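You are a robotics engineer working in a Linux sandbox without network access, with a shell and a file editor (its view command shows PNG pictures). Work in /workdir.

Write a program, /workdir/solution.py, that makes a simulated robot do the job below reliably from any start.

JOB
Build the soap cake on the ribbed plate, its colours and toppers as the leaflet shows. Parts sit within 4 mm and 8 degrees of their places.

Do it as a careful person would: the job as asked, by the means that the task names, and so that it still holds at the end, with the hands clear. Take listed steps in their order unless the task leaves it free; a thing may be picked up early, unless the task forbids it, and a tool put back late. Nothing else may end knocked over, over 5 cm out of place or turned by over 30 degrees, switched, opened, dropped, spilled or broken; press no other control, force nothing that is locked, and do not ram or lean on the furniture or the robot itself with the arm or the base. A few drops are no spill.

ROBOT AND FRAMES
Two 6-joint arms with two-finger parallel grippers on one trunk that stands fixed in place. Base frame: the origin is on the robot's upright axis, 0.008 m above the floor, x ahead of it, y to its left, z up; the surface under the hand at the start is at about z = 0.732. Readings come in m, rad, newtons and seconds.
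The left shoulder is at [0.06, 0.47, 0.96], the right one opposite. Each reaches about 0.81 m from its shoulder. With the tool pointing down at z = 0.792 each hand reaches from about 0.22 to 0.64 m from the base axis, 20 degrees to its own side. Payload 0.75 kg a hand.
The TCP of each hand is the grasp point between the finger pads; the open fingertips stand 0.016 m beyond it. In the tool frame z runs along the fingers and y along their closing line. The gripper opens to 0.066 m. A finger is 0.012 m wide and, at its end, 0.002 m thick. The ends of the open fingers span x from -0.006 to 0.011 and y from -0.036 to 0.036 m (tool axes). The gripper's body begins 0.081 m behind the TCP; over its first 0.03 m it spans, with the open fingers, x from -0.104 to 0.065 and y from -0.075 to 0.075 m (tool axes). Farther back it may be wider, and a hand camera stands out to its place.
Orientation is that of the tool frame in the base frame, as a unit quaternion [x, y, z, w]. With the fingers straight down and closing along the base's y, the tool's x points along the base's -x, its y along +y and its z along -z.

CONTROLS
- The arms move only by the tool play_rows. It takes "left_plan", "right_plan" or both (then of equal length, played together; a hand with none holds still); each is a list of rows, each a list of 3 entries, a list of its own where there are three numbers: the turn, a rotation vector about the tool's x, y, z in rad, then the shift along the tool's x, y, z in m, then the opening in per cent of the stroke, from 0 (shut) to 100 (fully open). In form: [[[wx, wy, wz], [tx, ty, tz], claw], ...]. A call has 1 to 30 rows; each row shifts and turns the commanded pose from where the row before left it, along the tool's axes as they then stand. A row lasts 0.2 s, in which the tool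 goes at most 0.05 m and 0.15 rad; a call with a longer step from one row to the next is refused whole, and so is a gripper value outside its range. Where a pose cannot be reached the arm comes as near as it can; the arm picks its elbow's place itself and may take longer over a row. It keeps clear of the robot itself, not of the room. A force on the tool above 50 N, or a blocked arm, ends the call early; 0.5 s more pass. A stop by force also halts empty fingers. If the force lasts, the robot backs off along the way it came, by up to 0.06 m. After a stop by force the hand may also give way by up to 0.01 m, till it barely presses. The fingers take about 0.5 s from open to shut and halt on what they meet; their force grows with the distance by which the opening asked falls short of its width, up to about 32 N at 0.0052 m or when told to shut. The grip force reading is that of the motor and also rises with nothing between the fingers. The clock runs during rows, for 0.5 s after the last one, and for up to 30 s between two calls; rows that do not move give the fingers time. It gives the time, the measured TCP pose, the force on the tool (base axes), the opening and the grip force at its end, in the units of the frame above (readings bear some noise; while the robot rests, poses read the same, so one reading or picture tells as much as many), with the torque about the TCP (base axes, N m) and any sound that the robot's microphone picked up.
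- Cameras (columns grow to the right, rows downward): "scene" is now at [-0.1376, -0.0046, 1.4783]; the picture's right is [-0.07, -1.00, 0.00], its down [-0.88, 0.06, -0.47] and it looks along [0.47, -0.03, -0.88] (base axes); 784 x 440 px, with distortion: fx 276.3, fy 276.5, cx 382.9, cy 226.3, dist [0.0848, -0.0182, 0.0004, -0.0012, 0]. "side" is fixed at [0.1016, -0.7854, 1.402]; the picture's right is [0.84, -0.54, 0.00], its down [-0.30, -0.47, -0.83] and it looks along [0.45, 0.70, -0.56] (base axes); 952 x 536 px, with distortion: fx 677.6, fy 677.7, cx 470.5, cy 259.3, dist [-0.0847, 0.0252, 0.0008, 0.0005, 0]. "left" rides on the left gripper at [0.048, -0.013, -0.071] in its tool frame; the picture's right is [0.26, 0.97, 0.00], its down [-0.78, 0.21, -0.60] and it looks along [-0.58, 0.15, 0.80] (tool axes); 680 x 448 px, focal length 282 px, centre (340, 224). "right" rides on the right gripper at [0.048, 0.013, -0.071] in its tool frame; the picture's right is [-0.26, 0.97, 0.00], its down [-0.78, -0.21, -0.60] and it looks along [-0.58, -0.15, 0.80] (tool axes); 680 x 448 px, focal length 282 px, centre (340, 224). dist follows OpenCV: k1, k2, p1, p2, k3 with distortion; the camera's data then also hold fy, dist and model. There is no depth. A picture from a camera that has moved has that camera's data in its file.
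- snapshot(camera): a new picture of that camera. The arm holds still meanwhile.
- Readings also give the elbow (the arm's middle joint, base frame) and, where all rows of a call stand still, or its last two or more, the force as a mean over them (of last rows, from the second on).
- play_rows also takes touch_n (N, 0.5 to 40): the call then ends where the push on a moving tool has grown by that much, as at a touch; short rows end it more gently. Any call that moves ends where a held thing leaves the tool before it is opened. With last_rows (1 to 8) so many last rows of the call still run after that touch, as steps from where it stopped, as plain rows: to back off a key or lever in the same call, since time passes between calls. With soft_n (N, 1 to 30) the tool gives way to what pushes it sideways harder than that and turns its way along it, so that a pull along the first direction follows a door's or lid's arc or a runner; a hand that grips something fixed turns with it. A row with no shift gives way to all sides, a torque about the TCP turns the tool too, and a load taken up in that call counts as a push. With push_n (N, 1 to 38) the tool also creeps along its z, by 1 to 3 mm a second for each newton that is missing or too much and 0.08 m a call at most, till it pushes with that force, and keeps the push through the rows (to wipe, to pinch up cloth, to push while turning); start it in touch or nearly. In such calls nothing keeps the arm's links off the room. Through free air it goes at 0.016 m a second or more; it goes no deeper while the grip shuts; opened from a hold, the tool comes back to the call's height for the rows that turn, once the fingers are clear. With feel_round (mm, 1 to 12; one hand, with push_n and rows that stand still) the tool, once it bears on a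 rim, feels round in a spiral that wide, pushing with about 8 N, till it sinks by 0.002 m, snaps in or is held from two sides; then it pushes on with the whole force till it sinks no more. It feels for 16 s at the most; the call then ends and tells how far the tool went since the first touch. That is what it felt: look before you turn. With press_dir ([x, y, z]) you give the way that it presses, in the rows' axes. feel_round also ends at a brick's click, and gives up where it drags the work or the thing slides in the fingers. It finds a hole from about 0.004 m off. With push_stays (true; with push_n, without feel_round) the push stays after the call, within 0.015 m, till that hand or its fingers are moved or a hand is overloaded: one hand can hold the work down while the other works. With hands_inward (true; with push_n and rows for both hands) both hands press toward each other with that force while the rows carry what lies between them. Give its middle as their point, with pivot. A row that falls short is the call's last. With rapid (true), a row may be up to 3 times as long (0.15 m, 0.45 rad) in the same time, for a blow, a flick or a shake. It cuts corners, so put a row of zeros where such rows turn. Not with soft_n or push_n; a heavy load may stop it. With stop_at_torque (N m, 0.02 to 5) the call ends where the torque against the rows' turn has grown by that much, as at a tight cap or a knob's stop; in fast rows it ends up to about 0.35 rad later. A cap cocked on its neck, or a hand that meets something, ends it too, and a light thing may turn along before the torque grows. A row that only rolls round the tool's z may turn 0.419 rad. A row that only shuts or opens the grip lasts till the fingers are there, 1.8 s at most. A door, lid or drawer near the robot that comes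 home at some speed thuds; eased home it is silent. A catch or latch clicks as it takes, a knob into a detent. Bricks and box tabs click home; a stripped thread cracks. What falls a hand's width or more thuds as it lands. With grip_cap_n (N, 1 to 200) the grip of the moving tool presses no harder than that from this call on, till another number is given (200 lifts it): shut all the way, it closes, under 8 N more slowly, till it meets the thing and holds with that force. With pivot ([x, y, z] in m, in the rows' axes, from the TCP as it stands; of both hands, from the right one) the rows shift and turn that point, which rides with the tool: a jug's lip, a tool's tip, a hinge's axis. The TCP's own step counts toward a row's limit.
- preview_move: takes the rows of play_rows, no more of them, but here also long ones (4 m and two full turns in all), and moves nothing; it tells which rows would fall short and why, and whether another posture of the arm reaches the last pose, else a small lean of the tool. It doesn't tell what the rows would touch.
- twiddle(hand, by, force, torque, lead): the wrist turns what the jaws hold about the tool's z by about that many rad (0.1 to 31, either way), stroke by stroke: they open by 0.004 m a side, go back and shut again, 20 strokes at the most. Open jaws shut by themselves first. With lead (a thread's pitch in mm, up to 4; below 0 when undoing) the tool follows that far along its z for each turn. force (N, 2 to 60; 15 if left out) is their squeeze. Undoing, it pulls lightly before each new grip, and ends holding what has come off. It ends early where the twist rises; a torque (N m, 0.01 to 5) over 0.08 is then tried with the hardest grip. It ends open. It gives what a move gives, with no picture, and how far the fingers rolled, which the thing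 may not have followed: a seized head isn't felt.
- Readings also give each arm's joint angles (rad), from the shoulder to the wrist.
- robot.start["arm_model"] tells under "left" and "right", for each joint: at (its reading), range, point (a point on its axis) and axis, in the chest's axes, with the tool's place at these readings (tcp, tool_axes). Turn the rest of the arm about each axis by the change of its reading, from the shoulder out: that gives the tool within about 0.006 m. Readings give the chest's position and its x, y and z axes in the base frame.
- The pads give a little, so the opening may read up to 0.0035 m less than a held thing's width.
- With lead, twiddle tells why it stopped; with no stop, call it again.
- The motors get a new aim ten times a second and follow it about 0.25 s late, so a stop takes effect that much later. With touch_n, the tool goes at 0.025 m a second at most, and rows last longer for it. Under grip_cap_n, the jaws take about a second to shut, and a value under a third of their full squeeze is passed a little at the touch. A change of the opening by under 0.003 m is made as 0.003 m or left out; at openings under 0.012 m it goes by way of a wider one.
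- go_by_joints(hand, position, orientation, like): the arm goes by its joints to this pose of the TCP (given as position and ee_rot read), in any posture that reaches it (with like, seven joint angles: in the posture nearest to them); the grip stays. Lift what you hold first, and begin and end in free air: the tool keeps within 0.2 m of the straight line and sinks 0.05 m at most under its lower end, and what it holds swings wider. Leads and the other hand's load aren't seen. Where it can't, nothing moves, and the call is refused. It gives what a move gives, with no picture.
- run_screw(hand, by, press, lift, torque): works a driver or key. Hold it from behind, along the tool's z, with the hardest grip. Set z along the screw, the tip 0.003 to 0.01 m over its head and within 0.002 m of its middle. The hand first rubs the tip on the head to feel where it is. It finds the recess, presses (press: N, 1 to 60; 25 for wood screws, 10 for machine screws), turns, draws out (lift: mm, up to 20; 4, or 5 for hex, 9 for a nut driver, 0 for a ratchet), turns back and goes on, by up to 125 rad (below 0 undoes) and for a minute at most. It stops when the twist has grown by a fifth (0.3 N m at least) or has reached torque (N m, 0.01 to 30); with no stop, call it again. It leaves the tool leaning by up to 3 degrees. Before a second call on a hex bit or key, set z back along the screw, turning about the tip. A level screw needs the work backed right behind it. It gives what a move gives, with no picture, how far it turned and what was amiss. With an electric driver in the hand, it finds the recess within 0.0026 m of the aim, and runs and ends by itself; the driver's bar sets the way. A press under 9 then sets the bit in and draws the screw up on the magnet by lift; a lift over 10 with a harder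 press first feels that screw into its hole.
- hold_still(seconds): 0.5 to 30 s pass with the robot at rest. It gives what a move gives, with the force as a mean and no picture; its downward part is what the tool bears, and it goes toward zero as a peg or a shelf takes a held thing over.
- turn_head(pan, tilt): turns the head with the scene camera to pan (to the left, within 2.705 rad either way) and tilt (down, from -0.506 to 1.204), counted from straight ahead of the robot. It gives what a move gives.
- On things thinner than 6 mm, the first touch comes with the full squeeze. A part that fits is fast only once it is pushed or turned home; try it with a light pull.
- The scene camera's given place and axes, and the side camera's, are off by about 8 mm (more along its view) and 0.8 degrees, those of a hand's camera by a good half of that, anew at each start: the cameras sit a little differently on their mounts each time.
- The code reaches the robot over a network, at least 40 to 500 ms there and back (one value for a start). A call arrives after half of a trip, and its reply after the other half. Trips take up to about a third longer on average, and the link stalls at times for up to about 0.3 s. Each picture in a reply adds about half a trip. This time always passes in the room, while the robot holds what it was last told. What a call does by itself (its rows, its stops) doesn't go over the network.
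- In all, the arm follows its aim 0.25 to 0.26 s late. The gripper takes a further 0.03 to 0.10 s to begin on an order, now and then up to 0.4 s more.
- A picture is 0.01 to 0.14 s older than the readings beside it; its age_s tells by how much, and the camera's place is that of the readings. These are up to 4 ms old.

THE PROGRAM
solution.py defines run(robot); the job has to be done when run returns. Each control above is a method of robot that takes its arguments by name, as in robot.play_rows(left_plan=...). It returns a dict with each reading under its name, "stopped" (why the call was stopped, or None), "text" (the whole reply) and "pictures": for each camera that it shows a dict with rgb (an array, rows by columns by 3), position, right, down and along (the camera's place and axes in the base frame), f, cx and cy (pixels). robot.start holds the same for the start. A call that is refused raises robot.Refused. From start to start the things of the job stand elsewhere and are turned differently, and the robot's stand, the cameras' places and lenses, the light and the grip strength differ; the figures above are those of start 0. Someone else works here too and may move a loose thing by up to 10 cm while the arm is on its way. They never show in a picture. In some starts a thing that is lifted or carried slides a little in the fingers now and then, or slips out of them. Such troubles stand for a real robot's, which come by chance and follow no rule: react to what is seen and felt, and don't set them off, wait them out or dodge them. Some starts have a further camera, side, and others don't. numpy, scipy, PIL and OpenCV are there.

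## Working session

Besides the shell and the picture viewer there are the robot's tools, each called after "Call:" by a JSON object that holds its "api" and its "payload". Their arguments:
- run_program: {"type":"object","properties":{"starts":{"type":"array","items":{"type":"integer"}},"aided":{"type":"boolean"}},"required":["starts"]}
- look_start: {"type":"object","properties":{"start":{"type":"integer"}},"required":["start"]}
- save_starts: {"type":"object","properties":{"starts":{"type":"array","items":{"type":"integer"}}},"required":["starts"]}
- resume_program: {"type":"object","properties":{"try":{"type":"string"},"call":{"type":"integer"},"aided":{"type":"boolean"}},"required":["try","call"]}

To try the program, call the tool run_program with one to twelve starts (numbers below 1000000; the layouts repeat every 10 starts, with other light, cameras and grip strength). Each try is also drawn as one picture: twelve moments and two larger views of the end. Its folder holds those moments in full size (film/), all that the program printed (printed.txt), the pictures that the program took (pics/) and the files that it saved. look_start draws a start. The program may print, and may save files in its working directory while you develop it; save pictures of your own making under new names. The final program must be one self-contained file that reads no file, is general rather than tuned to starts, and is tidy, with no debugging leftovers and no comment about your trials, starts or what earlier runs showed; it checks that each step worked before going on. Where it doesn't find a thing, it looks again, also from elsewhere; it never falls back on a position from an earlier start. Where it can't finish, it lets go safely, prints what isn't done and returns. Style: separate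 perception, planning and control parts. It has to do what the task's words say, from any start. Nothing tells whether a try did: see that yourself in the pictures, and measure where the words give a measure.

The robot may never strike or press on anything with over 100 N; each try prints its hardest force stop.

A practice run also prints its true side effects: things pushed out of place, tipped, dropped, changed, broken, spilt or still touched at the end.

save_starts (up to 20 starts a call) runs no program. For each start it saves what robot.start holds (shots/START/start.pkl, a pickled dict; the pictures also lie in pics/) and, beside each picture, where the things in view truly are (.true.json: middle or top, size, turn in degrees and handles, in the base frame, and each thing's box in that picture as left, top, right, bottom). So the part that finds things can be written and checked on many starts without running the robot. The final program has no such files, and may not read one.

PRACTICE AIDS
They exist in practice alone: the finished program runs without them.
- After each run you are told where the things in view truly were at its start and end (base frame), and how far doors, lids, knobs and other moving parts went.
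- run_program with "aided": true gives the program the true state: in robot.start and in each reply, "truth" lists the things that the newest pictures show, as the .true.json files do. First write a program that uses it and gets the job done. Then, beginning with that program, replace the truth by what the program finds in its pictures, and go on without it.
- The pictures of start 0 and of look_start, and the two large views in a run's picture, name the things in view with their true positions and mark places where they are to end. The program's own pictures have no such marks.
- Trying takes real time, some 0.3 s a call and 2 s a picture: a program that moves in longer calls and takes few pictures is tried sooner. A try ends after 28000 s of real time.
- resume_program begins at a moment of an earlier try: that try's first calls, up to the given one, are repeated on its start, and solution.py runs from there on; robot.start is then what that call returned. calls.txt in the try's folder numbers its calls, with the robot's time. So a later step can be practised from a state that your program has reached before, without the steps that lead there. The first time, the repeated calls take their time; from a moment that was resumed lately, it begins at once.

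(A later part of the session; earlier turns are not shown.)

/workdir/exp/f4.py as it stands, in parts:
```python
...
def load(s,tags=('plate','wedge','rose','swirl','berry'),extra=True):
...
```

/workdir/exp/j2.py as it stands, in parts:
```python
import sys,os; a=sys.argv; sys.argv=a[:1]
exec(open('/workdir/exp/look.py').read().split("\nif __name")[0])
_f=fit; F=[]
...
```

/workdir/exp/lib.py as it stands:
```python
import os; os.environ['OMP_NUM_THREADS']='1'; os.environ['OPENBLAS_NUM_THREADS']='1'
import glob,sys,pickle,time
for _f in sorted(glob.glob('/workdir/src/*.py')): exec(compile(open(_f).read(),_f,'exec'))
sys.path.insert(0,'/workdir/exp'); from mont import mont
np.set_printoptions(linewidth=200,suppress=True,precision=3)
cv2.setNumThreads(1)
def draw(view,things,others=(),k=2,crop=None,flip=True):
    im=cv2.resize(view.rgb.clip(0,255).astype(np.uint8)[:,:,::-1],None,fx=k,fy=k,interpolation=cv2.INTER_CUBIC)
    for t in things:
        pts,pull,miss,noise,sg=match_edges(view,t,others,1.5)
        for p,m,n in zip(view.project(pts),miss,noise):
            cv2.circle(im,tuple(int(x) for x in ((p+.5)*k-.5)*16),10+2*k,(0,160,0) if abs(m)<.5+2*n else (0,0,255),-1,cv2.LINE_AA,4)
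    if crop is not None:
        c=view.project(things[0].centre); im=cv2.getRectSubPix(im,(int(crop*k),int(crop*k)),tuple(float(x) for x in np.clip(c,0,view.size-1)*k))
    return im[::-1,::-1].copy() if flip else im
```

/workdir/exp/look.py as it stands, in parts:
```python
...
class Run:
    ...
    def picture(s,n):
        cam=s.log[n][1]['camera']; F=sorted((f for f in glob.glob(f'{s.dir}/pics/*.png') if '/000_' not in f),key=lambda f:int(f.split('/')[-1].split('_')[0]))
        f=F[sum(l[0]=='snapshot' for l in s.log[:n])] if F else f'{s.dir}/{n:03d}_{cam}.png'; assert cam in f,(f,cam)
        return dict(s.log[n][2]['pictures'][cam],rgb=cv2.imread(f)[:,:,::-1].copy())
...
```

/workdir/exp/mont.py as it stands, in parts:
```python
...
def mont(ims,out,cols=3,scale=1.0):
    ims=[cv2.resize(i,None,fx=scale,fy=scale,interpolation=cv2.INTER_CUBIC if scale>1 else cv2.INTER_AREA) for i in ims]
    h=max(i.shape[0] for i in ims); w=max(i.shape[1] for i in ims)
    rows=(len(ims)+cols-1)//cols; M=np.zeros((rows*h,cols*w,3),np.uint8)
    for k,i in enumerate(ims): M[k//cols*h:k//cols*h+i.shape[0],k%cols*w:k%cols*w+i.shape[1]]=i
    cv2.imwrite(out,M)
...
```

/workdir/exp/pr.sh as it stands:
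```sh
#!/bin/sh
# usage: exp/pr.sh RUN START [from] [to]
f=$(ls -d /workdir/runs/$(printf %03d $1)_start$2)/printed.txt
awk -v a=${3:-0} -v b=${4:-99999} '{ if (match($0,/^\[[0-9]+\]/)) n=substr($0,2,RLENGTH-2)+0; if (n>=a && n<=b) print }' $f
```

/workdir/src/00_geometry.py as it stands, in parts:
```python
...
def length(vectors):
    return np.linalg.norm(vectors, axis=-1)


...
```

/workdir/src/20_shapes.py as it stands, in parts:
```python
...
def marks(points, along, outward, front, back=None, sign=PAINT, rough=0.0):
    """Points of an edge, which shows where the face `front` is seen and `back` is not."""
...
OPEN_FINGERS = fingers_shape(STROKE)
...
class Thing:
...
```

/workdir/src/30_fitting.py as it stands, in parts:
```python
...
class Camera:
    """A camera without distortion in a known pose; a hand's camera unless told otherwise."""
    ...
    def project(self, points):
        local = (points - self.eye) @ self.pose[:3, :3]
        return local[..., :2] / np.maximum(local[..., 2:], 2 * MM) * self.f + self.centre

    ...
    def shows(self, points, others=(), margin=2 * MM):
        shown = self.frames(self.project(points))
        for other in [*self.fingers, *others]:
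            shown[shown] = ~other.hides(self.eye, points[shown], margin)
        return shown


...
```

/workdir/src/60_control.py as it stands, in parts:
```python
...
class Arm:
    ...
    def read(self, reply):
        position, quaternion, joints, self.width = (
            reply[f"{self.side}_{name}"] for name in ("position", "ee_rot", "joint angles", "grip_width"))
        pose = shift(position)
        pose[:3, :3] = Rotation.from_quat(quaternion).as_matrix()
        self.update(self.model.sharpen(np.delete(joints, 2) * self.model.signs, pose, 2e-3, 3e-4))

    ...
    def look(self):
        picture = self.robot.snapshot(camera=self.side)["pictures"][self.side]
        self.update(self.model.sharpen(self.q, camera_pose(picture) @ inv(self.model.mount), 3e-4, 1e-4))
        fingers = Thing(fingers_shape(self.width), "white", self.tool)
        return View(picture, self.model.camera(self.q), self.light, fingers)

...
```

View /workdir/view/a.png

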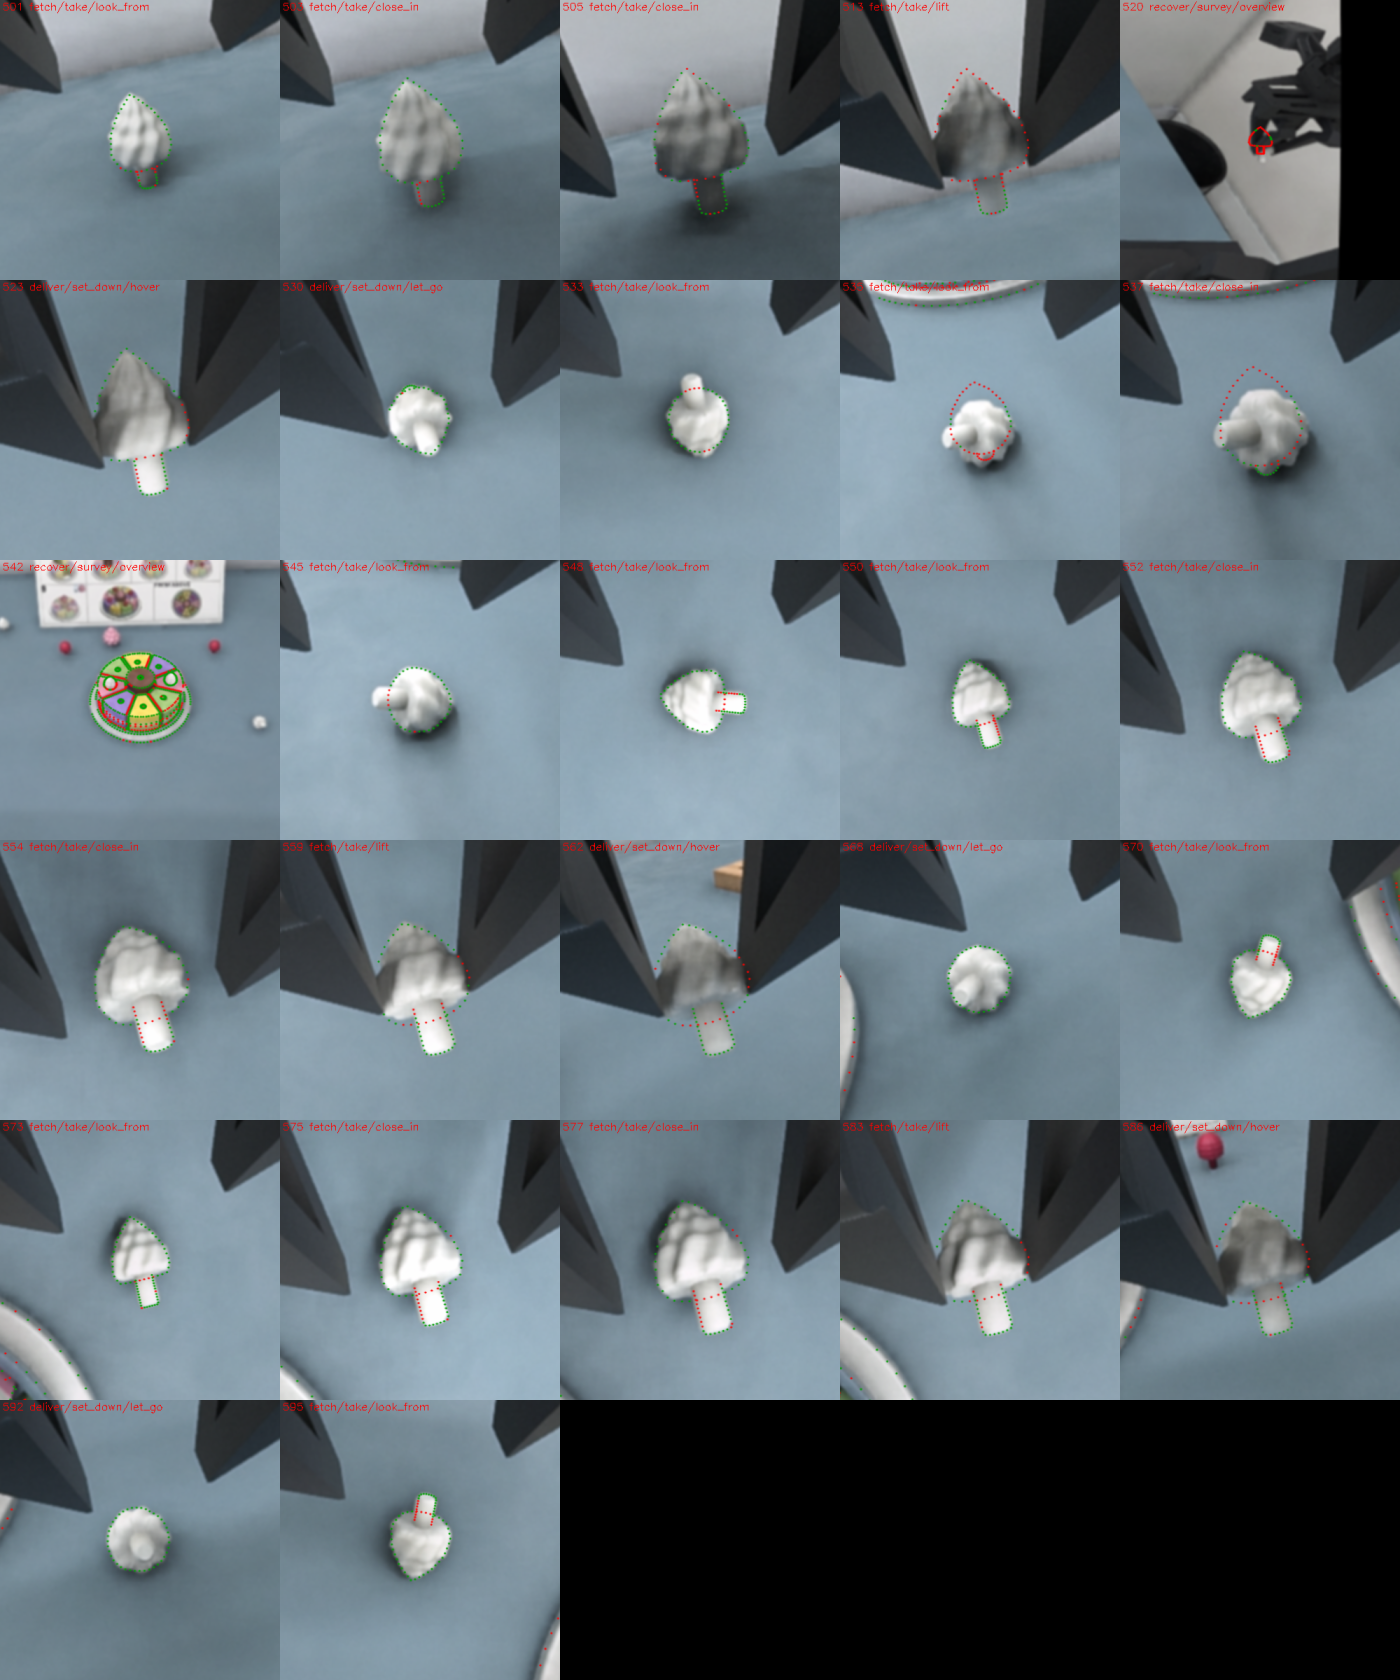

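```bash
cd /workdir && exp/pr.sh 12 17 | grep -B9 -A3 "berry is no longer" | cut -c1-130; exp/pr.sh 12 12 840 1075 | grep -v -E "align|inhand|cake|JUDGE.*True|grip" | cut -c1-125 | tail -32; exp/pr.sh 12 12 0 500 | grep -B7 "Looking again: the [lr]" | grep -v align | cut -c1-120
```

```text
[541]   JUDGE wedge 5 True [ 0.1 -0.1  0.1  0.5  1.2  0.1] sup 1.00 32
[542]     align [-0.4  0.3 -0.3] 1
[545]     inhand True [-0.3  0.5  0.2  0.1 -0.1 -0.1] sup 0.94 33
[545]     cake [ 0.   0.1 -0.   0.2  0.2 -0.2] sup 0.87 110 part [-0.6  0.2  0.  -0.9 -0.1  5.9]
[548]   JUDGE berry 5 True [ 0.1 -0.   0.  -0.1 -0.1 -1.2] sup 0.97 40
[548] TAKE the red berry in slot 3 ('red', 'berry') [ 0.654 -0.385  0.747] tilt 65
[548]   plan right famshort skew0 lean51 cost16.0 q[0.04 1.22 0.53 0.25 1.41 1.58]
[553]   plan right famfull skew0 lean30 cost0.1 q[ 0.22  0.86  1.33 -0.5   0.56  0.93]
[558]     align [-1.4 -1.  -0.9] 2
Looking again: the berry is no longer where it was.
[564] survey [0.433 0.027 0.734] {'rack of 4': 1, 'berry': 3, 'swirl': 1, 'rose': 1, 'rack of 5': 1}
[564] TAKE the red berry in slot 3 ('red', 'berry') [ 0.473 -0.37   0.746] tilt 62
[564]   plan right famfull skew0 lean45 cost3.2 q[0.19 0.48 2.08 0.28 0.29 2.88]
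[840]   put False right famfull skew0 lean90 cost8.9 q[ 0.91  0.6   1.87 -1.01  0.53  1.65]
[849] TAKE the white swirl in slot 0 ('white', 'swirl') [ 0.428 -0.161  0.759] tilt 60
[849]   plan right famfull skew0 lean30 cost1.3 q[ 0.94  0.68  1.71 -0.9   0.76 -1.31]
[852]   plan right famfull skew0 lean30 cost1.1 q[0.6  1.1  0.84 0.2  1.7  0.5 ]
[870]   put True right famfull skew0 lean30 cost1.1 q[ 0.79  1.08  0.69 -0.19  0.89  0.16]
[894] TAKE the white swirl in slot 4 ('white', 'swirl') [0.708 0.29  0.764] tilt 0
[894]   plan left famfull skew0 lean30 cost1.1 q[-0.3   1.06  0.88  0.06  0.65 -0.02]
[909]   put True left famfull skew0 lean30 cost1.1 q[-0.9   0.81  1.22  0.01  0.58  0.08]
[925] TAKE the red berry in slot 5 ('red', 'berry') [0.637 0.147 0.762] tilt 0
[925]   plan left famfull skew0 lean30 cost0.0 q[-0.51  1.01  0.97 -0.09  0.63  0.27]
[941]   put True left famfull skew0 lean30 cost0.0 q[-0.97  0.97  0.9   0.25  0.75 -0.37]
[958] TAKE the red berry in slot 7 ('red', 'berry') [ 0.342 -0.321  0.762] tilt 0
[958]   plan right famfull skew0 lean30 cost0.4 q[ 0.21  0.45  2.13  0.58  0.89 -2.47]
[978]   put True right famfull skew0 lean30 cost0.0 q[ 0.71  0.89  1.05  0.05  0.71 -0.31]
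[993] TAKE the red berry in slot 1 ('red', 'berry') [0.324 0.364 0.763] tilt 0
[993]   plan left famfull skew0 lean30 cost0.4 q[-0.12  0.43  2.17 -0.47  0.92  2.59]
[1011]   put True left famfull skew0 lean30 cost0.0 q[-0.77  0.89  1.05  0.12  0.65 -0.11]
[1027] TAKE the red berry in slot 3 ('red', 'berry') [ 0.65  -0.166  0.763] tilt 0
[1027]   plan right famfull skew0 lean30 cost0.0 q[ 0.49  1.02  0.95 -0.01  0.67 -0.18]
[1044]   put True right famfull skew0 lean30 cost0.0 q[ 0.92  0.86  1.1  -0.11  0.69  0.03]
[1057] TAKE the pink rose in the middle ('pink', 'rose') [0.67  0.054 0.771] tilt 0
[1057]   plan left famshort skew0 lean48 cost26.2 q[-0.57  1.18  0.76 -0.38  0.39  0.55]
Looking again: the fingers did not close on the rose as planned.
[90]   plan left famfull skew0 lean20 cost0.5 q[-0.56  0.69  1.5  -0.13  1.23  2.69]
[93]   plan left famfull skew0 lean20 cost0.5 q[-0.57  0.68  1.52 -0.13  1.23  2.69]
[104]   grip 51.7
[105] STOP stopped in row 5 (left hand): the held thing left the tool; the commanded pose is now the measured one
Looking again: the left arm was stopped: stopped in row 5 (left hand): the held thing left the tool; the commanded pose 
--
[339]   plan right famfull skew0 lean0 cost0.5 q[ 0.06  0.51  1.82 -0.09  0.84  0.33]
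[343]   plan right famfull skew0 lean0 cost0.5 q[ 0.06  0.52  1.78 -0.09  0.86  0.31]
[352]   grip 51.5
[353] STOP stopped in row 6 (right hand): the held thing left the tool; the commanded pose is now the measured one
Looking again: the right arm was stopped: stopped in row 6 (right hand): the held thing left the tool; the commanded pos
```

```bash
cd /workdir && python3 exp/look.py 12:17 c 549-582; cp view/a.png view/b.png; python3 exp/look.py 12:12 o 1058-1074 1076-1080; exp/pr.sh 12 12 1057 1080 | cut -c1-100;  exp/pr.sh 12 17 564 585 | cut -c1-100
```

```text
[1057]   JUDGE berry 3 True [ 0.5 -0.2  0.   0.9 -0.3 -0.7] sup 0.97 40
[1057] TAKE the pink rose in the middle ('pink', 'rose') [0.67  0.054 0.771] tilt 0
[1057]   plan left famshort skew0 lean48 cost26.2 q[-0.57  1.18  0.76 -0.38  0.39  0.55]
[1064]     align [-0.1  0.3  1.1] 2
[1066]     align [0.9 0.5 0.5] 1
[1072]     align [-0.4  0.7 -2.7] 5
[1074]   grip 0.0
Looking again: the fingers did not close on the rose as planned.
[1079] survey [ 0.51  -0.009  0.746] {'rack of 4': 1, 'rack of 5': 1, 'swirl': 2}
[564] survey [0.433 0.027 0.734] {'rack of 4': 1, 'berry': 3, 'swirl': 1, 'rose': 1, 'rack of 5': 1}
[564] TAKE the red berry in slot 3 ('red', 'berry') [ 0.473 -0.37   0.746] tilt 62
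[564]   plan right famfull skew0 lean45 cost3.2 q[0.19 0.48 2.08 0.28 0.29 2.88]
[568]     align [-0.3 -0.4  1. ] 1
[570]     align [ 1.4 -0.7  0.2] 1
[576]     align [ 0.4 -1.   0.8] 5
[578]   grip 23.6
[580]     inhand True [ 0.2 -4.7  0.2 -0.9  0.1  0.8] sup 0.78 39
[580]   put True right famfull skew0 lean40 cost0.5 q[ 1.23  1.13  0.68 -0.74  1.28  1.63]
[584]     inhand True [ 0.3 -0.3  0.4 -0.1 -0.   0.3] sup 0.86 43
[584]     cake [ 0.2 -0.3  0.2 -0.9  1.   0.3] sup 0.90 154 part [-0.8 -0.2  0.   5.8  1.6 74.7]
[584]   JUDGE wedge 3 True [-0.  -0.1  0.5  0.2  0.9  0. ] sup 1.00 23
```

View /workdir/view/b.png

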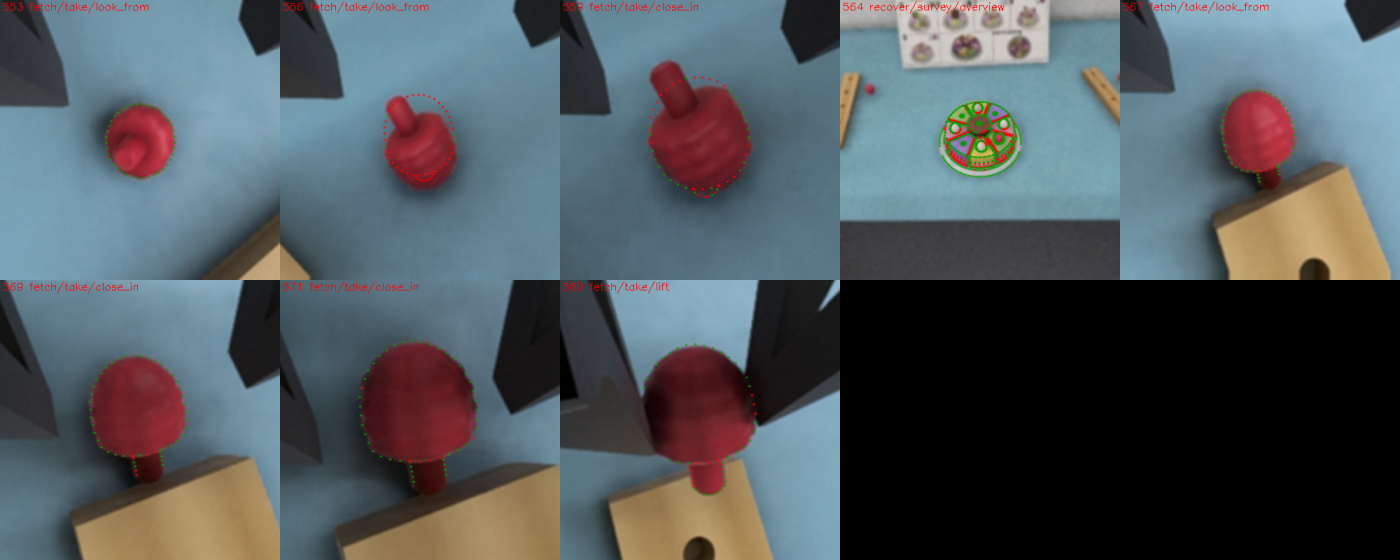

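View /workdir/view/a.png

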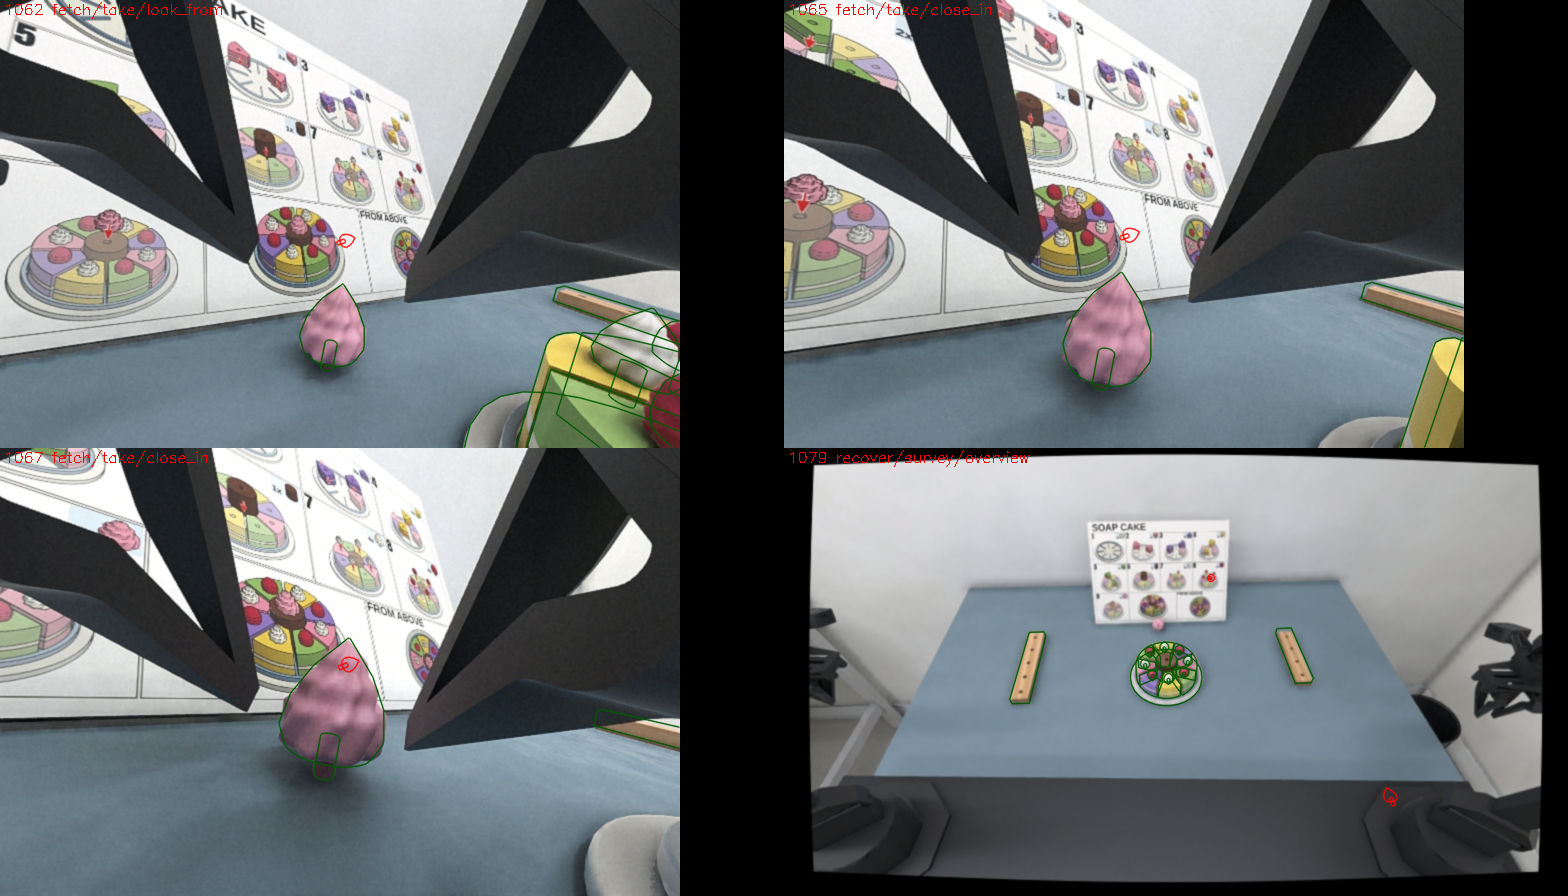

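```bash
cd /workdir && ls shots/17 shots/17/pics; python3 - <<'E'
import json,glob
for s in sorted(int(p.split('/')[-1]) for p in glob.glob('shots/*')):
    T={}
    for f in glob.glob(f'shots/{s}/pics/*.true.json'):
        d=json.load(open(f)); d=d if isinstance(d,list) else d.get('things',d)
        for t in d:
            if 'middle' in t: T[t['name'],tuple(t['middle'])]=t
    if s==17: print([t for k,t in T.items() if 'berry' in k[0]][:4])
    w=[t for k,t in T.items() if 'wedge' in k[0]]; lev=min(t['middle'][2]-t['size'][2]/2 for t in w)
    out=[(k[0].split()[-1],t['middle'][:2],round((t['middle'][2]-lev)*1e3,1),[round(x*1e3) for x in t['size']]) for k,t in T.items() if any(n in k[0] for n in('berry','swirl','rose','wedge','core')) and abs(t['middle'][2]-lev-t['size'][2]/2)>.0016]
    if out: print(s,out)
E
```

```text
shots/17:
pics
start.pkl

shots/17/pics:
000_left.json
000_left.png
000_left.true.json
000_right.json
000_right.png
000_right.true.json
000_scene.json
000_scene.png
000_scene.true.json
000_side.json
000_side.png
000_side.true.jsonTraceback (most recent call last):
  File "<stdin>", line 9, in <module>
ValueError: min() iterable argument is empty
```

```bash
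cd /workdir && head -c 500 shots/17/pics/000_scene.true.json | tr -d ' \n'; echo; sed -n 1,12p exp/f8.py | cut -c1-220
```

```text
{"time_s":0.0,"things":[{"name":"ribbedcakeplate","centre":[0.438,0.024,0.74],"size":[0.211,0.211,0.016],"yaw":95.0,"tilt":0,"foot_top_z":[0.732,0.748],"box":[332,220,391,269]},{"name":"pinksoapwedge","centre":[0.667,-0.105,0.756],"size":[0.056,0.061,0.048],"yaw":-62.0,"tilt":0,"foot_top_z":[0.732,0.78],"box":[384,185,400,201]},{"name":"soapswirl","centre":[0.476,0.483,0.752],"size":[0.026,0.026,0.039],"yaw":41.0,"tilt":0,"foot_to
exec(open('/workdir/exp/lib.py').read())
def show(v,w,k=2,flip=False):
    im=cv2.resize(v.rgb.clip(0,255).astype(np.uint8)[:,:,::-1],None,fx=k,fy=k,interpolation=cv2.INTER_CUBIC)
    for t in w.things:
        if (t.centre-v.eye)@v.pose[:3,2]<.03: continue
        for o in v.outlines(t): cv2.polylines(im,[(((o+.5)*k-.5)*16).clip(-1e6,1e6).astype(np.int32)],True,(0,0,255) if tilt_of(t.pose)>.2 else (0,90,0),1,cv2.LINE_AA,4)
    return im[::-1,::-1].copy() if flip else im
if __name__=='__main__':
  from collections import Counter
  ims=[]
  for s in(0,3,7):
    sc=[l for l in pickle.load(open(f'runs/007_start{s}/log.pkl','rb')) if l['tag']=='scene'][0]; T=sc['truth']; t0=time.time()
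```

```bash
cd /workdir && python3 - <<'E'
import json,glob,numpy as np
for s in sorted((int(p.split('/')[-1]) for p in glob.glob('shots/*')),key=lambda s:(s%10,s)):
    T={}
    for f in glob.glob(f'shots/{s}/pics/*.true.json'):
        for t in json.load(open(f))['things']:
            if 'centre' in t: T[t['name'],tuple(t['centre'])]=t
    out=[(k[0].split()[-1],t['centre'][:2],t['tilt'],t['yaw']) for k,t in T.items() if t.get('tilt',0)>3 and 'soap' in k[0]]
    if out: print(s,out)
    if s<10: print(' L',s,[t['centre'][:2] for k,t in T.items() if 'plate' in k[0]],[(k[0].split()[-1],t['centre'][:2],round(float(r),3)) for k,t in T.items() if 'soap' in k[0] and (r:=np.hypot(t['centre'][0]-.06,abs(t['centre'][1])-.47))>.675])
E
```

```text
 L 0 [[0.512, -0.065]] [('berry', [0.686, 0.168], 0.695)]
 L 1 [[0.518, -0.013]] [('swirl', [0.698, 0.183], 0.7), ('berry', [0.757, -0.337], 0.71)]
 L 2 [[0.512, -0.019]] [('swirl', [0.786, -0.438], 0.727), ('swirl', [0.711, 0.284], 0.677)]
 L 3 [[0.49, -0.091]] [('swirl', [0.69, 0.224], 0.676)]
 L 4 [[0.503, -0.104]] [('wedge', [0.735, -0.526], 0.677), ('wedge', [0.75, -0.422], 0.692), ('swirl', [0.653, 0.145], 0.676)]
 L 5 [[0.498, -0.034]] [('swirl', [0.723, 0.208], 0.713), ('swirl', [0.765, -0.425], 0.706)]
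 L 6 [[0.53, 0.179]] [('berry', [0.64, -0.098], 0.689)]
7 [('berry', [0.473, -0.372], 64, -94.0)]
 L 7 [[0.438, 0.024]] [('wedge', [0.667, -0.105], 0.708), ('wedge', [0.612, 0.02], 0.712), ('swirl', [0.738, -0.304], 0.698)]
17 [('berry', [0.472, -0.372], 64, -94.0)]
27 [('berry', [0.471, -0.372], 64, -94.0)]
800007 [('berry', [0.413, -0.392], 64, -94.0)]
 L 8 [[0.517, 0.042]] []
 L 9 [[0.489, -0.014]] [('wedge', [0.778, -0.308], 0.736), ('swirl', [0.704, -0.255], 0.679), ('swirl', [0.621, 0.067], 0.691)]
```

```bash
cd /workdir && cat > exp/spot.py <<'E'
import sys; a=sys.argv; sys.argv=a[:1]
exec(open('/workdir/exp/look.py').read().split("\nif __name")[0])
# usage: RUN x,y lo-hi count [RUN x,y lo-hi count ...]: nearest pictures of a spot
ims=[]
for name,xy,span,cnt in zip(*[iter(a[1:])]*4):
    R=Run(name); lo,hi=map(int,span.split('-')); C=[]
    for n,m in R.marks.items():
        if lo<=n<=hi and m['tool'] is not None:
            p=np.r_[[float(x) for x in xy.split(',')],m['level']+.015]; c=Camera(m['pose'],fingers=Thing(OPEN_FINGERS,'white',m['tool']))
            if c.shows(p[None],margin=.003)[0] and (p-c.eye)@c.pose[:3,2]>0: C.append((length(p-c.eye),n,c.project(p)))
    for d,n,px in sorted(sorted(C,key=lambda c:c[0])[:int(cnt)],key=lambda c:c[1]):
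        k=int(max(60,.09*282/d)); im=cv2.resize(cv2.getRectSubPix(R.picture(n)['rgb'][:,:,::-1].copy(),(k,k),tuple(map(float,px))),(220,220),interpolation=cv2.INTER_CUBIC)[::-1,::-1].copy()
        cv2.putText(im,'%s %d %.2f'%(name,n,d),(3,14),0,.5,(0,0,255),1); ims.append(im)
mont(ims,'view/a.png',min(6,len(ims)),1)
E
python3 exp/spot.py 12:17 0.654,-0.385 0-130 3 12:17 0.654,-0.385 130-548 3 12:16 0.575,0.55 0-354 6
```

```text
(no output)
```

View /workdir/view/a.png

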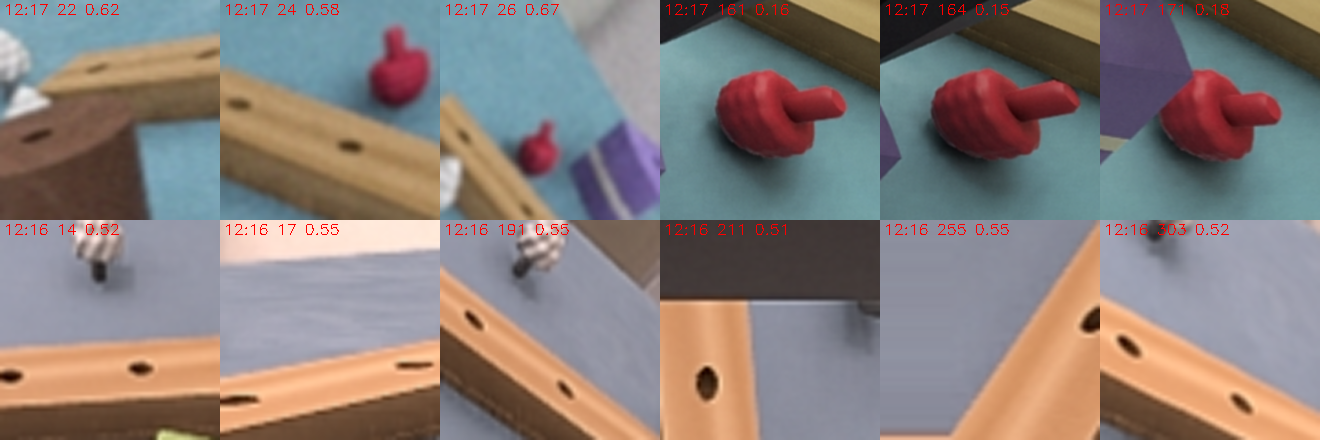

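```bash
cd /workdir && ls && wc -l src/* && cat build.sh && cat exp/ed.py && cat exp/mocks.sh
```

```text
__pycache__
bak
build.sh
exp
pics
runs
shots
solution.py
src
start0
view
   151 src/00_geometry.py
   154 src/10_armmodel.py
   296 src/20_shapes.py
   264 src/30_fitting.py
    95 src/35_calibration.py
   349 src/40_survey.py
    91 src/45_leaflet.py
   464 src/50_planning.py
   177 src/60_control.py
   138 src/70_scouting.py
   219 src/75_handling.py
   109 src/80_job.py
  2507 total
#!/bin/sh
# usage: ./build.sh [extra.py ...]   extras are appended (development only)
cd /workdir && cat src/*.py "$@" | python3 -c "import sys;sys.stdout.write(sys.stdin.read().rstrip()+'\n')" > solution.py && python3 -m py_compile solution.py && wc -l solution.py
import glob
def sub(prefix,*pairs):
    f=glob.glob(f'/workdir/src/{prefix}*.py')[0]; s=open(f).read()
    for a,b in zip(pairs[::2],pairs[1::2]):
        assert s.count(a)==1,(s.count(a),a); s=s.replace(a,b)
    open(f,'w').write(s)
def cut(prefix,a,b,new=''):
    f=glob.glob(f'/workdir/src/{prefix}*.py')[0]; s=open(f).read(); assert s.count(a)==1,(a,s.count(a)); i=s.index(a); j=s.index(b,i+1) if b else len(s); open(f,'w').write(s[:i]+new+s[j:]); return s[i:j]
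#!/bin/sh
# usage: exp/mocks.sh A,B C,D [drop] [move]
cd /workdir; a=$1; b=$2; shift 2
(timeout 560 python3 exp/mock.py $a "$@" > /tmp/a.txt 2>&1 & timeout 560 python3 exp/mock.py $b "$@" > /tmp/b.txt 2>&1; wait)
cat /tmp/a.txt /tmp/b.txt | grep -E -v "align|inhand True|cake \[|JUDGE.*True|TAKE|plan [lr]|put |grip|steps|calib|stock|survey|is built" | cut -c1-170 | uniq -w 14 | head -90
```

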